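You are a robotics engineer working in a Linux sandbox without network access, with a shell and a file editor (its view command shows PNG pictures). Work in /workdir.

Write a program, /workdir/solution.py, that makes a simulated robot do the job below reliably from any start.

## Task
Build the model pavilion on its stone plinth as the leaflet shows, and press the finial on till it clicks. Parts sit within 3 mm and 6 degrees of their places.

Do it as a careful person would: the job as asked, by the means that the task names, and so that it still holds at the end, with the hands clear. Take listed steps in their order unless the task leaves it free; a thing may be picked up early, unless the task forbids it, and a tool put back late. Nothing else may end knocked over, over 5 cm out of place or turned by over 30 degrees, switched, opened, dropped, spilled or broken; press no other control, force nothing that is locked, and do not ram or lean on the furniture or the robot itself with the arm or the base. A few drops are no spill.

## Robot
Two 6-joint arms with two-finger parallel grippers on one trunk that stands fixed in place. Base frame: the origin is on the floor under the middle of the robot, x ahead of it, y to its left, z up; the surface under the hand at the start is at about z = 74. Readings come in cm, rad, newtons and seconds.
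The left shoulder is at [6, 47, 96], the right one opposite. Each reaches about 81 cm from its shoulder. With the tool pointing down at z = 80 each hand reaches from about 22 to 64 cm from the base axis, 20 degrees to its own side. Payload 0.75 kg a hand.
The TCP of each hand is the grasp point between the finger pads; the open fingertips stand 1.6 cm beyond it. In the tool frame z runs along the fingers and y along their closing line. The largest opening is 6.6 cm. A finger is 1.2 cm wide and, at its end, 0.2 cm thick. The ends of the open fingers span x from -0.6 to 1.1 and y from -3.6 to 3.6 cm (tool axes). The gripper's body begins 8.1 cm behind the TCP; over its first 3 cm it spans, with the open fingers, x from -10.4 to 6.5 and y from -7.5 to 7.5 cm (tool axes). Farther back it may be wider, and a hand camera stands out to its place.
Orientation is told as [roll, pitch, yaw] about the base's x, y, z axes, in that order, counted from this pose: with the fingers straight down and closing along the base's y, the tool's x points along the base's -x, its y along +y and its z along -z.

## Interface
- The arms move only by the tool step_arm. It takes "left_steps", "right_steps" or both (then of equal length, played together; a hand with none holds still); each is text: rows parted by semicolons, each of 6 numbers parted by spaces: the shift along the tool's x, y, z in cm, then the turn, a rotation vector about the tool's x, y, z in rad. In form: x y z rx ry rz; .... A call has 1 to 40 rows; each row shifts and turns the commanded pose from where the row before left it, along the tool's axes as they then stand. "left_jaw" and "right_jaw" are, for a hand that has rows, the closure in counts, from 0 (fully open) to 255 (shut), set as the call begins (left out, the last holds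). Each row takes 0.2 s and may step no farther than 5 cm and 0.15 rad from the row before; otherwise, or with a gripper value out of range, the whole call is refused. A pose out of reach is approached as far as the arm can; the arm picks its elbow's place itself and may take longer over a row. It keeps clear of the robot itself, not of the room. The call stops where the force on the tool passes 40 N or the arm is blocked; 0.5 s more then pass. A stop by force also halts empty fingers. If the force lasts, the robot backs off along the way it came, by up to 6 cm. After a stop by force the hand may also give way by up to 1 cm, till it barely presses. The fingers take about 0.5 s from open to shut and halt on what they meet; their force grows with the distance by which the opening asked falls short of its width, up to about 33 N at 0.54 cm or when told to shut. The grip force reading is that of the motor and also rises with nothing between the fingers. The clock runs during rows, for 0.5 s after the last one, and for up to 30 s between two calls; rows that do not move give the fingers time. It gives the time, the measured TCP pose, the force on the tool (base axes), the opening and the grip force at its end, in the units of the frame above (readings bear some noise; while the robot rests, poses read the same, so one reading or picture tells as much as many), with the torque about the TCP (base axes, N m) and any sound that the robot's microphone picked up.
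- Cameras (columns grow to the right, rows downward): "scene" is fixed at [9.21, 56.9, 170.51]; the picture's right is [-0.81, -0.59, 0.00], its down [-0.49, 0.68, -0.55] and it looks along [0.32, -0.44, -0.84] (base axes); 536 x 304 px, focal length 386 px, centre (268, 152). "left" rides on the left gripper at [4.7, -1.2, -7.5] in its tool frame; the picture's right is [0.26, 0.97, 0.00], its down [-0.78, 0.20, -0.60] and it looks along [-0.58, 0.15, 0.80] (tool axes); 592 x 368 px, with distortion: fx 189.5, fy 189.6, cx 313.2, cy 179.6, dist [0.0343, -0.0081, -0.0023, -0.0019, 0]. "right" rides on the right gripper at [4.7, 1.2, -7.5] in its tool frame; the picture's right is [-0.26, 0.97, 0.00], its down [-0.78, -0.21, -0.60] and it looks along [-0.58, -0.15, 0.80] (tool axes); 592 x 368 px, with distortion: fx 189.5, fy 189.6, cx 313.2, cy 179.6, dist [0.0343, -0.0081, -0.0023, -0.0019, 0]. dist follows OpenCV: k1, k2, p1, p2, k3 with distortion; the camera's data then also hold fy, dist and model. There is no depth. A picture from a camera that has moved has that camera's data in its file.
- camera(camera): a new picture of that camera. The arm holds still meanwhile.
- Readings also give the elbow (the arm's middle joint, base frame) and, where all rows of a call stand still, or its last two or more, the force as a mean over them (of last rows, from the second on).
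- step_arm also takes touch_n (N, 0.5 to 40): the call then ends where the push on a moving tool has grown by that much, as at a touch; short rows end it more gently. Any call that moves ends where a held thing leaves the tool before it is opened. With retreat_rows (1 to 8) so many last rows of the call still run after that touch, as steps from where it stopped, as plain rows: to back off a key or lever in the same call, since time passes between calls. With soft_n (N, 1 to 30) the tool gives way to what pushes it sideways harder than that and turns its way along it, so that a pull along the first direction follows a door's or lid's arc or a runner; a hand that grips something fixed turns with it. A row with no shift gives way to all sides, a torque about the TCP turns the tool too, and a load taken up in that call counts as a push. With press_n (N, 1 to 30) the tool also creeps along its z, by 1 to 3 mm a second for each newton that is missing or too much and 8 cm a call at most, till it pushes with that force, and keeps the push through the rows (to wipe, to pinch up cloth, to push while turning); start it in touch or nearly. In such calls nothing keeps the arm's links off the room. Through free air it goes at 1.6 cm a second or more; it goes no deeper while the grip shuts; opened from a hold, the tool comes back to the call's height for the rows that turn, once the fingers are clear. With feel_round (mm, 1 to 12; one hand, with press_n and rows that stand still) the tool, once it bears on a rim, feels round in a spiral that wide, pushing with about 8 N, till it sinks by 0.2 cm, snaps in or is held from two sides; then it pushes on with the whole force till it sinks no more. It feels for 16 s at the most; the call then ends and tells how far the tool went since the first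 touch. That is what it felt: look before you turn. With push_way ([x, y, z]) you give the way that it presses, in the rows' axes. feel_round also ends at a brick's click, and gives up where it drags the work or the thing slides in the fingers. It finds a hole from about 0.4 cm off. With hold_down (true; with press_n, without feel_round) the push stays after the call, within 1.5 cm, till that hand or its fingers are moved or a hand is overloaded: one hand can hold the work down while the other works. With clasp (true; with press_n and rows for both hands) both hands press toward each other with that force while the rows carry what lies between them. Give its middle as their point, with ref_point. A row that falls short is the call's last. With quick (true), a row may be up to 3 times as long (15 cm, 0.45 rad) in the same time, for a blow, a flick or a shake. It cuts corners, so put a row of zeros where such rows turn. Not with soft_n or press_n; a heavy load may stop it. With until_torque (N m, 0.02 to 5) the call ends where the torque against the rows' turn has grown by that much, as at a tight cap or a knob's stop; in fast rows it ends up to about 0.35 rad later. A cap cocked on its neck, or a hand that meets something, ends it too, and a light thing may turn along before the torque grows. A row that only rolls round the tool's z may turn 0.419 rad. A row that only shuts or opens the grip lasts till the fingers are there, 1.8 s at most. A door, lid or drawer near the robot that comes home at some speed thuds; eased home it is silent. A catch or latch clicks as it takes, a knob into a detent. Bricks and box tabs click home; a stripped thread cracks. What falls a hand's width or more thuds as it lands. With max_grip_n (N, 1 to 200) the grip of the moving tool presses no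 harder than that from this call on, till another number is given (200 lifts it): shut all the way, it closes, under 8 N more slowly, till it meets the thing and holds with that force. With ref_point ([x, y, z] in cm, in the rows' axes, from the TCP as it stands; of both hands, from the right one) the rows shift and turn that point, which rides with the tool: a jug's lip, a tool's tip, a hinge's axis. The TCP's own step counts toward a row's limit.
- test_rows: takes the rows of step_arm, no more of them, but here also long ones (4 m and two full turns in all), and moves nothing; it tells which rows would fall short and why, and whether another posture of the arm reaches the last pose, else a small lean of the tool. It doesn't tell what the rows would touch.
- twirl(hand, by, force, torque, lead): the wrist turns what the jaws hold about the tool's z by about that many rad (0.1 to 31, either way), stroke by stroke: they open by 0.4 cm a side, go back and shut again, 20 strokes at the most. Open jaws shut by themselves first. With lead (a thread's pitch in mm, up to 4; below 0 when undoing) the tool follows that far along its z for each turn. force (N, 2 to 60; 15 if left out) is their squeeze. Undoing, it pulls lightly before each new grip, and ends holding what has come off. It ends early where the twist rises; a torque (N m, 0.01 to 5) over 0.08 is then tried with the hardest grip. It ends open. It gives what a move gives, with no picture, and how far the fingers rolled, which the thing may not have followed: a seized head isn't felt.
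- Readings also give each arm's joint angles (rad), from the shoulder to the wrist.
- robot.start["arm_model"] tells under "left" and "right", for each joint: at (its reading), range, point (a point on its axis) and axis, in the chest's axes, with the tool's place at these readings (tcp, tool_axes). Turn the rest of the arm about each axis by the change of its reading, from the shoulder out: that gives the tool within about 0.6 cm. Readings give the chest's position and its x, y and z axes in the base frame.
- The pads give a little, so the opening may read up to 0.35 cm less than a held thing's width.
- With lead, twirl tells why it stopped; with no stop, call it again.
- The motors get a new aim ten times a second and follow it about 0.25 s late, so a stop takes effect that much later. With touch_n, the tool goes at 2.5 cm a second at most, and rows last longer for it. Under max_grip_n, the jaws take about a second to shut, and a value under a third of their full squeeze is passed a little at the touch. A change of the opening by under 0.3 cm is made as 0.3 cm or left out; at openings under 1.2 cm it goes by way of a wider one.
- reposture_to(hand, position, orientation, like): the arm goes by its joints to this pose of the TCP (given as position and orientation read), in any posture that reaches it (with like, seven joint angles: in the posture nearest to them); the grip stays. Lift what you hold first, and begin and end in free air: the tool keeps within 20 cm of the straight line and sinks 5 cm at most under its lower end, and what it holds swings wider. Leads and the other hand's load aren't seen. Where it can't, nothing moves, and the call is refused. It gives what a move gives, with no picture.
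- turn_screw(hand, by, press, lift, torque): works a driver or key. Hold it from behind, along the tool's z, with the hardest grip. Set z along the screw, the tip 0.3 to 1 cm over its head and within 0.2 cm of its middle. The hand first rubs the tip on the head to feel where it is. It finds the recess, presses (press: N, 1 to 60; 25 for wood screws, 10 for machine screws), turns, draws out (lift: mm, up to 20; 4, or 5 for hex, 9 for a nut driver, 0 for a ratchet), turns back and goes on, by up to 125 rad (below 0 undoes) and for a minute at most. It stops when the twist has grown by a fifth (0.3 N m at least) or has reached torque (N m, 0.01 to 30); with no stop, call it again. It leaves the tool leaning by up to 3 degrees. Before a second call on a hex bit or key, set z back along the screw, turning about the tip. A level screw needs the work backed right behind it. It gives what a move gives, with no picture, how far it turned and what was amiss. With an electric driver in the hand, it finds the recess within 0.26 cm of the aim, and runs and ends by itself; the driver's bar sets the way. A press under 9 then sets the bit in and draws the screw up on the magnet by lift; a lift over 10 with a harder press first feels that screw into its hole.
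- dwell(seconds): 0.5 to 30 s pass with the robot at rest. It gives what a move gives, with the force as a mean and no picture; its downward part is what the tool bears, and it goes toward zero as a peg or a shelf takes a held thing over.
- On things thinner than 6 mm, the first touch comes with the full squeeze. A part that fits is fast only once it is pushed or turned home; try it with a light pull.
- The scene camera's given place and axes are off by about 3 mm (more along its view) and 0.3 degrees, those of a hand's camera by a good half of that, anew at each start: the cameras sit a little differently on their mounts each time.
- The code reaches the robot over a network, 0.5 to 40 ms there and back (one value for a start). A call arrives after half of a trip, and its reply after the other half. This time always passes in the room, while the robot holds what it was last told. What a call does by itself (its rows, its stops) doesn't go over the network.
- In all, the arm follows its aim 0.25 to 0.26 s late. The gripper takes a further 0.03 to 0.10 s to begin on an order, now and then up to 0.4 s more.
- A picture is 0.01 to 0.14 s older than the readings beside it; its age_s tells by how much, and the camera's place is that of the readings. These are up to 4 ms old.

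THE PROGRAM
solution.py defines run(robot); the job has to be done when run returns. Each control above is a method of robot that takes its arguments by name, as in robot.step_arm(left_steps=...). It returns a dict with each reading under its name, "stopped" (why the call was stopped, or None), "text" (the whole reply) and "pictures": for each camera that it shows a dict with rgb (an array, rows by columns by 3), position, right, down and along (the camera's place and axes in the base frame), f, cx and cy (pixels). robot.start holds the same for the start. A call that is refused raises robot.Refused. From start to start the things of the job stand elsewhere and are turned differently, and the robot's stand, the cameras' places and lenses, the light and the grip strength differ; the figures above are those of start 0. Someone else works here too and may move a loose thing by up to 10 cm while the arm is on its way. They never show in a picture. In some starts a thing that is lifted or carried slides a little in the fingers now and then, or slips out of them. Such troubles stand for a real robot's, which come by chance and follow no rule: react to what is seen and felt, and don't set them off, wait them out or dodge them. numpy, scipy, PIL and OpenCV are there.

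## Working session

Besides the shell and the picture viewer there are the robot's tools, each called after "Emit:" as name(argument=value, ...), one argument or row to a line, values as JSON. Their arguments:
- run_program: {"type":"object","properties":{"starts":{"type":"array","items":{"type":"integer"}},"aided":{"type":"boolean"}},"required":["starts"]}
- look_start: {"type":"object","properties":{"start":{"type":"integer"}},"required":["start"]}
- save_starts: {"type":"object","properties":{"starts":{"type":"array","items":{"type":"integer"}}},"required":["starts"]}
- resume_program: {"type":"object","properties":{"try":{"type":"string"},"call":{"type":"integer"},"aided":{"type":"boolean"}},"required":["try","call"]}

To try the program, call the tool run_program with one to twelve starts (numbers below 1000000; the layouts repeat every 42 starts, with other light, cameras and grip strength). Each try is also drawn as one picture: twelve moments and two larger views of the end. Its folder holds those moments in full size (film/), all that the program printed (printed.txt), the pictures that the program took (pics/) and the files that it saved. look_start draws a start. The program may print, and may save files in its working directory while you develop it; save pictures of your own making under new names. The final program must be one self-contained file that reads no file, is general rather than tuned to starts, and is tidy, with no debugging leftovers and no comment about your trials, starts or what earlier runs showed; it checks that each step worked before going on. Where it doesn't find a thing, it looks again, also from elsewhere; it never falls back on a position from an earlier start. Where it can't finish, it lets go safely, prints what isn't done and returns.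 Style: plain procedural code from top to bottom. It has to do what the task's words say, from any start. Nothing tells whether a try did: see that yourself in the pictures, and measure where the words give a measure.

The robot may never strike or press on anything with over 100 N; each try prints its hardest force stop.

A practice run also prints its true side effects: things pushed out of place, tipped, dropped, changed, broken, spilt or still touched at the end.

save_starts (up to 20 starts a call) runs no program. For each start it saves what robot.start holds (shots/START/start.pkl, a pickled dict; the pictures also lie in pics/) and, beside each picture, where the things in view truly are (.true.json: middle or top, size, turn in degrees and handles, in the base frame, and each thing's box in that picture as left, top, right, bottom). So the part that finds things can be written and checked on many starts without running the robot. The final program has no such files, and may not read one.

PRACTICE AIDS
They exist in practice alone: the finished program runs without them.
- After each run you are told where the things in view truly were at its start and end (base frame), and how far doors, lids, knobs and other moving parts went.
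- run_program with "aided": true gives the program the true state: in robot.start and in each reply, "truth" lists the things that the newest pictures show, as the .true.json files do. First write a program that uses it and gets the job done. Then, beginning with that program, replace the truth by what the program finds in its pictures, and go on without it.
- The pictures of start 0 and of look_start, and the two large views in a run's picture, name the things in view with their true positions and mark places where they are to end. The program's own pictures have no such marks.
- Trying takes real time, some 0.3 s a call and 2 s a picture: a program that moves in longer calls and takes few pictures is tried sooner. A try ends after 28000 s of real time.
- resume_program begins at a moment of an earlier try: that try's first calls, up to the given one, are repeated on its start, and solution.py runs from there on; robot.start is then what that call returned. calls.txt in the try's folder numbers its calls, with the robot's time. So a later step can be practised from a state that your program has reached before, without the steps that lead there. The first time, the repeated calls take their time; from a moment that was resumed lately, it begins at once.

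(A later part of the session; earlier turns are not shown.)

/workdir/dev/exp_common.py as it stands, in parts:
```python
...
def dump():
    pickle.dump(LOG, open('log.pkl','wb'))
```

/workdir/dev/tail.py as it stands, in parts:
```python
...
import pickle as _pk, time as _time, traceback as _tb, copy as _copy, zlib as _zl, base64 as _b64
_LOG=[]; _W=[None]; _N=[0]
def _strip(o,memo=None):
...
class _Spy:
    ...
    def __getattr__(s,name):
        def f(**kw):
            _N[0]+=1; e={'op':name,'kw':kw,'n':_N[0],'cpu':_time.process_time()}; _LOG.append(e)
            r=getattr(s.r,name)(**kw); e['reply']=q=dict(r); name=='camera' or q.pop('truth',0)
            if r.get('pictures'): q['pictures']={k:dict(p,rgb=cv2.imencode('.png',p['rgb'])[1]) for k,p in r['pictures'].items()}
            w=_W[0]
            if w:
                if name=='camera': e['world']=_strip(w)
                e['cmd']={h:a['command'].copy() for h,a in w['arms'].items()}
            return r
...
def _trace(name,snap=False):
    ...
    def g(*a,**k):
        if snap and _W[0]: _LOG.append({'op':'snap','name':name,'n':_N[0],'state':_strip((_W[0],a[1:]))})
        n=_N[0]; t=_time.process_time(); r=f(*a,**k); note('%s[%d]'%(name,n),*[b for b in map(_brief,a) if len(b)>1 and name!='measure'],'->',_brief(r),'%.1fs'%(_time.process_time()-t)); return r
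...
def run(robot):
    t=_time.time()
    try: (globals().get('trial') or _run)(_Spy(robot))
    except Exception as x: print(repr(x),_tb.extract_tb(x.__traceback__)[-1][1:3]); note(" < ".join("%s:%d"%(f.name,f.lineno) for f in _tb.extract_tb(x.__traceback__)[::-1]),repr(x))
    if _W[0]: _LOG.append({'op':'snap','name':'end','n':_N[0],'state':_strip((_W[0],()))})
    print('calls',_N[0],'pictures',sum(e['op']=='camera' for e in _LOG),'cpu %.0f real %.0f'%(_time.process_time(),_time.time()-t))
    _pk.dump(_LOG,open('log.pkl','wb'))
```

Emit:
run_program(
  starts=[1,2,4,9,10,12,13,15,16,18],
  aided=true,
)

```text
start 1: the program ran to its end; ended at 2607 s after 2381 calls; force stops 0; side effects: none; picture: runs/030_start1/film.png
truly, at the start (base frame, cm): 
truly, at the end (base frame, cm): 
Not done. Still to be placed: column, beam, beam, beam, beam, large roof, lantern, small roof, finial
calls 2381 pictures 554 cpu 731 real 5348

start 2: the program ran to its end; ended at 2626 s after 1865 calls; force stops 0; side effects: none; picture: runs/030_start2/film.png
truly, at the start (base frame, cm): 
truly, at the end (base frame, cm): stone plinth middle [49.7, -0.5, 75.2], turned -89.0 degrees; pavilion column middle [56.4, -5.8, 80.7], turned -142.0 degrees; pavilion column middle [45.4, -6.0, 80.7], turned 21.0 degrees; pavilion railing middle [50.8, -5.9, 77.7], turned -180.0 degrees; pavilion railing middle [56.3, -0.3, 77.7], turned -89.0 degrees; model table middle [50.7, -0.5, 77.5], turned 143.0 degrees; pavilion beam middle [45.3, -0.5, 85.9], turned -89.0 degrees; large pavilion roof middle [50.9, -0.4, 88.5], turned -88.0 degrees; pavilion lantern middle [50.8, -0.4, 92.1], turned -89.0 degrees; small pavilion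 roof middle [50.8, -0.4, 96.1], turned -89.0 degrees; roof finial middle [50.8, -0.4, 99.7], turned -76.0 degrees; parts holder middle [35.2, 24.8, 74.9], turned -84.0 degrees
The pavilion is built.
calls 1865 pictures 410 cpu 668 real 4890

start 4: the program ran to its end; ended at 1802 s after 1511 calls; force stops 0; side effects: none; picture: runs/030_start4/film.png
truly, at the start (base frame, cm): 
truly, at the end (base frame, cm): 
Not done. Still to be placed: beam, beam, large roof, lantern, small roof, finial
calls 1511 pictures 341 cpu 411 real 3158

start 9: the program ran to its end; ended at 243 s after 112 calls; force stops 0; side effects: none; picture: runs/030_start9/film.png
truly, at the start (base frame, cm): 
truly, at the end (base frame, cm): 
Not done. Still to be placed: railing, railing, railing, column, column, column, column, beam, beam, beam, beam, large roof, lantern, small roof, finial
calls 112 pictures 28 cpu 76 real 416

start 10: the program ran to its end; ended at 4736 s after 2986 calls; force stops 0; side effects: none; picture: runs/030_start10/film.png
truly, at the start (base frame, cm): 
truly, at the end (base frame, cm): stone plinth middle [51.7, -9.8, 75.2], turned -88.0 degrees; pavilion column middle [58.2, -4.1, 80.7], turned 93.0 degrees; pavilion column middle [49.5, -10.8, 77.5], turned -18.0 degrees; pavilion column middle [58.5, -15.1, 80.7], turned 17.0 degrees; pavilion railing middle [53.0, -15.4, 77.7], turned -178.0 degrees; pavilion railing middle [58.3, -9.6, 77.7], turned -88.0 degrees; pavilion railing middle [49.6, -6.0, 76.7], turned -179.0 degrees; model table middle [52.8, -9.7, 77.5], turned 29.0 degrees; pavilion beam middle [58.3, -9.6, 85.9], turned -88.0 degrees; pavilion beam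 middle [33.6, -13.5, 74.8], turned 103.0 degrees; pavilion beam middle [46.2, -9.8, 77.6], turned -109.0 degrees; pavilion beam middle [59.2, 20.8, 74.7], turned -77.0 degrees; large pavilion roof middle [56.5, -31.9, 76.6], turned -9.0 degrees; pavilion lantern middle [64.5, -47.1, 75.9], turned -132.0 degrees; small pavilion roof middle [37.0, -35.6, 76.7], turned -58.0 degrees; roof finial middle [34.2, -52.7, 75.1], turned 153.0 degrees
Not done. Still to be placed: beam, beam, beam, large roof, lantern, small roof, finial
calls 2986 pictures 656 cpu 1297 real 7781

start 12: the program ran to its end; ended at 1872 s after 1311 calls; force stops 0; side effects: none; picture: runs/030_start12/film.png
truly, at the start (base frame, cm): 
truly, at the end (base frame, cm): stone plinth middle [47.9, 4.2, 75.2], turned -92.0 degrees; pavilion column middle [54.3, -1.5, 80.7], turned -3.0 degrees; pavilion column middle [43.3, -1.1, 80.7], turned -164.0 degrees; pavilion railing middle [48.8, -1.3, 77.7], turned 177.0 degrees; pavilion railing middle [54.5, 4.0, 77.7], turned 87.0 degrees; model table middle [49.1, 4.2, 77.5], turned 167.0 degrees; pavilion beam middle [54.6, 4.0, 85.9], turned -92.0 degrees; large pavilion roof middle [49.1, 4.2, 88.5], turned 88.0 degrees; small pavilion roof middle [49.1, 4.3, 96.1], turned -2.0 degrees; roof finial middle [49.1, 4.3, 99.7], turned -167.0 degrees; parts holder middle [29.7, 29.4, 74.9], turned -94.0 degrees
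The pavilion is built.
calls 1311 pictures 268 cpu 396 real 3213

start 13: the program ran to its end; ended at 1606 s after 1170 calls; force stops 4, the hardest at 40 N; side effects: none; picture: runs/030_start13/film.png
truly, at the start (base frame, cm): stone plinth middle [53.7, 1.4, 75.2], turned -80.0 degrees; pavilion column middle [49.0, 34.4, 80.2], turned -118.0 degrees; pavilion column middle [46.4, 29.4, 80.2], turned -118.0 degrees; pavilion column middle [44.0, 37.0, 80.2], turned -118.0 degrees; pavilion column middle [41.5, 32.0, 80.2], turned -118.0 degrees; pavilion railing middle [41.5, 26.1, 77.1], turned -28.0 degrees; pavilion railing middle [39.5, 22.1, 77.1], turned -28.0 degrees; pavilion railing middle [37.4, 18.1, 77.1], turned -28.0 degrees; model table middle [38.1, -10.1, 75.9], turned -76.0 degrees; pavilion beam middle [27.6, 10.4, 74.7], turned -91.0 degrees; pavilion beam middle [42.5, 47.5, 74.7], turned 35.0 degrees; pavilion beam middle [58.1, 30.9, 74.7], turned -85.0 degrees; pavilion beam middle [65.2, 31.0, 74.7], turned -116.0 degrees; large pavilion roof middle [55.7, -24.1, 76.6], turned 106.0 degrees; pavilion lantern middle [39.1, 8.0, 75.9], turned 98.0 degrees; small pavilion roof middle [36.7, -29.2, 76.7], turned 16.0 degrees
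truly, at the end (base frame, cm): stone plinth middle [53.7, 1.4, 75.2], turned -80.0 degrees; pavilion column middle [50.3, -4.8, 80.7], turned 149.0 degrees; pavilion column middle [61.2, -2.8, 80.7], turned 157.0 degrees; pavilion column middle [48.4, 6.1, 80.7], turned -155.0 degrees; pavilion column middle [59.3, 8.0, 80.7], turned 100.0 degrees; pavilion railing middle [53.8, 7.0, 77.7], turned -170.0 degrees; pavilion railing middle [55.8, -3.8, 77.7], turned 10.0 degrees; pavilion railing middle [60.2, 2.7, 77.7], turned -80.0 degrees; model table middle [54.8, 1.6, 77.5], turned -59.0 degrees; large pavilion roof middle [54.9, 1.5, 88.5], turned 10.0 degrees; pavilion lantern middle [54.9, 1.5, 92.2], turned 10.0 degrees; small pavilion roof middle [55.0, 1.5, 96.1], turned -80.0 degrees; roof finial middle [55.0, 1.5, 99.7], turned -169.0 degrees; parts holder middle [41.9, 27.3, 74.9], turned -117.0 degrees
The pavilion is built.
calls 1170 pictures 229 cpu 369 real 3097

start 15: the program ran to its end; ended at 1497 s after 965 calls; force stops 0; side effects: none; picture: runs/030_start15/film.png
truly, at the start (base frame, cm): 
truly, at the end (base frame, cm): stone plinth middle [33.8, -12.4, 75.2], turned 13.0 degrees; pavilion column middle [27.0, -7.2, 80.7], turned -62.0 degrees; pavilion column middle [29.5, -18.0, 80.7], turned 11.0 degrees; pavilion column middle [37.7, -4.7, 80.7], turned 165.0 degrees; pavilion railing middle [28.5, -13.8, 80.2], turned 105.0 degrees; pavilion railing middle [32.4, -6.0, 77.7], turned 13.0 degrees; pavilion railing middle [39.0, -10.1, 77.7], turned 103.0 degrees; model table middle [33.6, -11.4, 77.5], turned -76.0 degrees; large pavilion roof middle [33.7, -11.4, 88.4], turned 104.0 degrees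; small pavilion roof middle [33.8, -11.3, 96.1], turned -76.0 degrees; roof finial middle [33.8, -11.3, 99.7], turned 164.0 degrees
The pavilion is built.
calls 965 pictures 188 cpu 352 real 2599

start 16: the program ran to its end; ended at 2061 s after 1442 calls; force stops 0; side effects: none; picture: runs/030_start16/film.png
truly, at the start (base frame, cm): 
truly, at the end (base frame, cm): stone plinth middle [52.7, -7.5, 75.2], turned 4.0 degrees; pavilion column middle [58.5, -11.5, 80.7], turned -72.0 degrees; pavilion column middle [47.4, -12.2, 80.7], turned -73.0 degrees; pavilion column middle [46.8, -1.2, 80.7], turned -176.0 degrees; pavilion railing middle [47.1, -6.7, 77.7], turned 94.0 degrees; pavilion railing middle [58.1, -6.0, 77.7], turned 93.0 degrees; model table middle [52.5, -6.3, 77.5], turned -30.0 degrees; large pavilion roof middle [52.6, -6.4, 88.5], turned -176.0 degrees; pavilion lantern middle [52.6, -6.4, 92.2], turned -176.0 degrees; small pavilion roof middle [52.6, -6.4, 96.1], turned 93.0 degrees; roof finial middle [52.6, -6.4, 99.7], turned 169.0 degrees
The pavilion is built.
calls 1442 pictures 315 cpu 505 real 3612

start 18: the program ran to its end; ended at 1632 s after 1077 calls; force stops 0; side effects: none; picture: runs/030_start18/film.png
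truly, at the start (base frame, cm): stone plinth middle [55.9, 7.9, 75.2], turned 93.0 degrees; pavilion column middle [40.3, 43.9, 80.2], turned -90.0 degrees; pavilion column middle [40.3, 38.3, 80.2], turned -90.0 degrees; pavilion column middle [34.7, 43.8, 80.2], turned -90.0 degrees; pavilion column middle [34.7, 38.2, 80.2], turned -90.0 degrees; pavilion railing middle [37.6, 33.1, 77.1], turned 0.0 degrees; pavilion railing middle [37.6, 28.6, 77.1], turned 0.0 degrees; pavilion railing middle [37.7, 24.1, 77.1], turned 0.0 degrees; model table middle [49.7, 31.3, 75.9], turned 179.0 degrees; pavilion beam middle [51.0, 46.9, 74.7], turned 93.0 degrees; pavilion beam middle [67.0, 39.4, 74.7], turned 92.0 degrees; pavilion beam middle [56.9, 33.7, 74.7], turned -81.0 degrees; pavilion beam middle [63.0, 34.7, 74.7], turned -94.0 degrees; large pavilion roof middle [54.9, -15.2, 76.6], turned 170.0 degrees; pavilion lantern middle [38.2, 1.3, 75.9], turned 97.0 degrees; small pavilion roof middle [40.2, -36.5, 76.7], turned 122.0 degrees
truly, at the end (base frame, cm): stone plinth middle [55.9, 7.9, 75.2], turned 93.0 degrees; pavilion column middle [60.6, 2.7, 80.7], turned -13.0 degrees; pavilion column middle [60.1, 13.6, 80.7], turned 18.0 degrees; pavilion column middle [49.1, 13.1, 80.7], turned 53.0 degrees; pavilion column middle [49.6, 2.1, 80.7], turned 166.0 degrees; pavilion railing middle [49.8, 6.1, 79.8], turned 3.0 degrees; pavilion railing middle [54.6, 13.4, 77.7], turned -177.0 degrees; pavilion railing middle [55.2, 2.4, 77.7], turned 3.0 degrees; model table middle [54.9, 7.8, 77.5], turned -168.0 degrees; pavilion beam middle [60.4, 8.1, 85.9], turned 93.0 degrees; pavilion beam middle [49.4, 7.5, 85.9], turned 93.0 degrees; pavilion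 beam middle [55.1, 2.3, 85.9], turned 3.0 degrees; pavilion beam middle [54.6, 13.4, 85.9], turned 3.0 degrees; large pavilion roof middle [49.6, -16.3, 76.6], turned 30.0 degrees; pavilion lantern middle [38.2, 1.3, 75.9], turned 97.0 degrees; small pavilion roof middle [40.2, -36.5, 76.7], turned 122.0 degrees
Not done. Still to be placed: large roof, lantern, small roof, finial
calls 1077 pictures 204 cpu 313 real 2509
```

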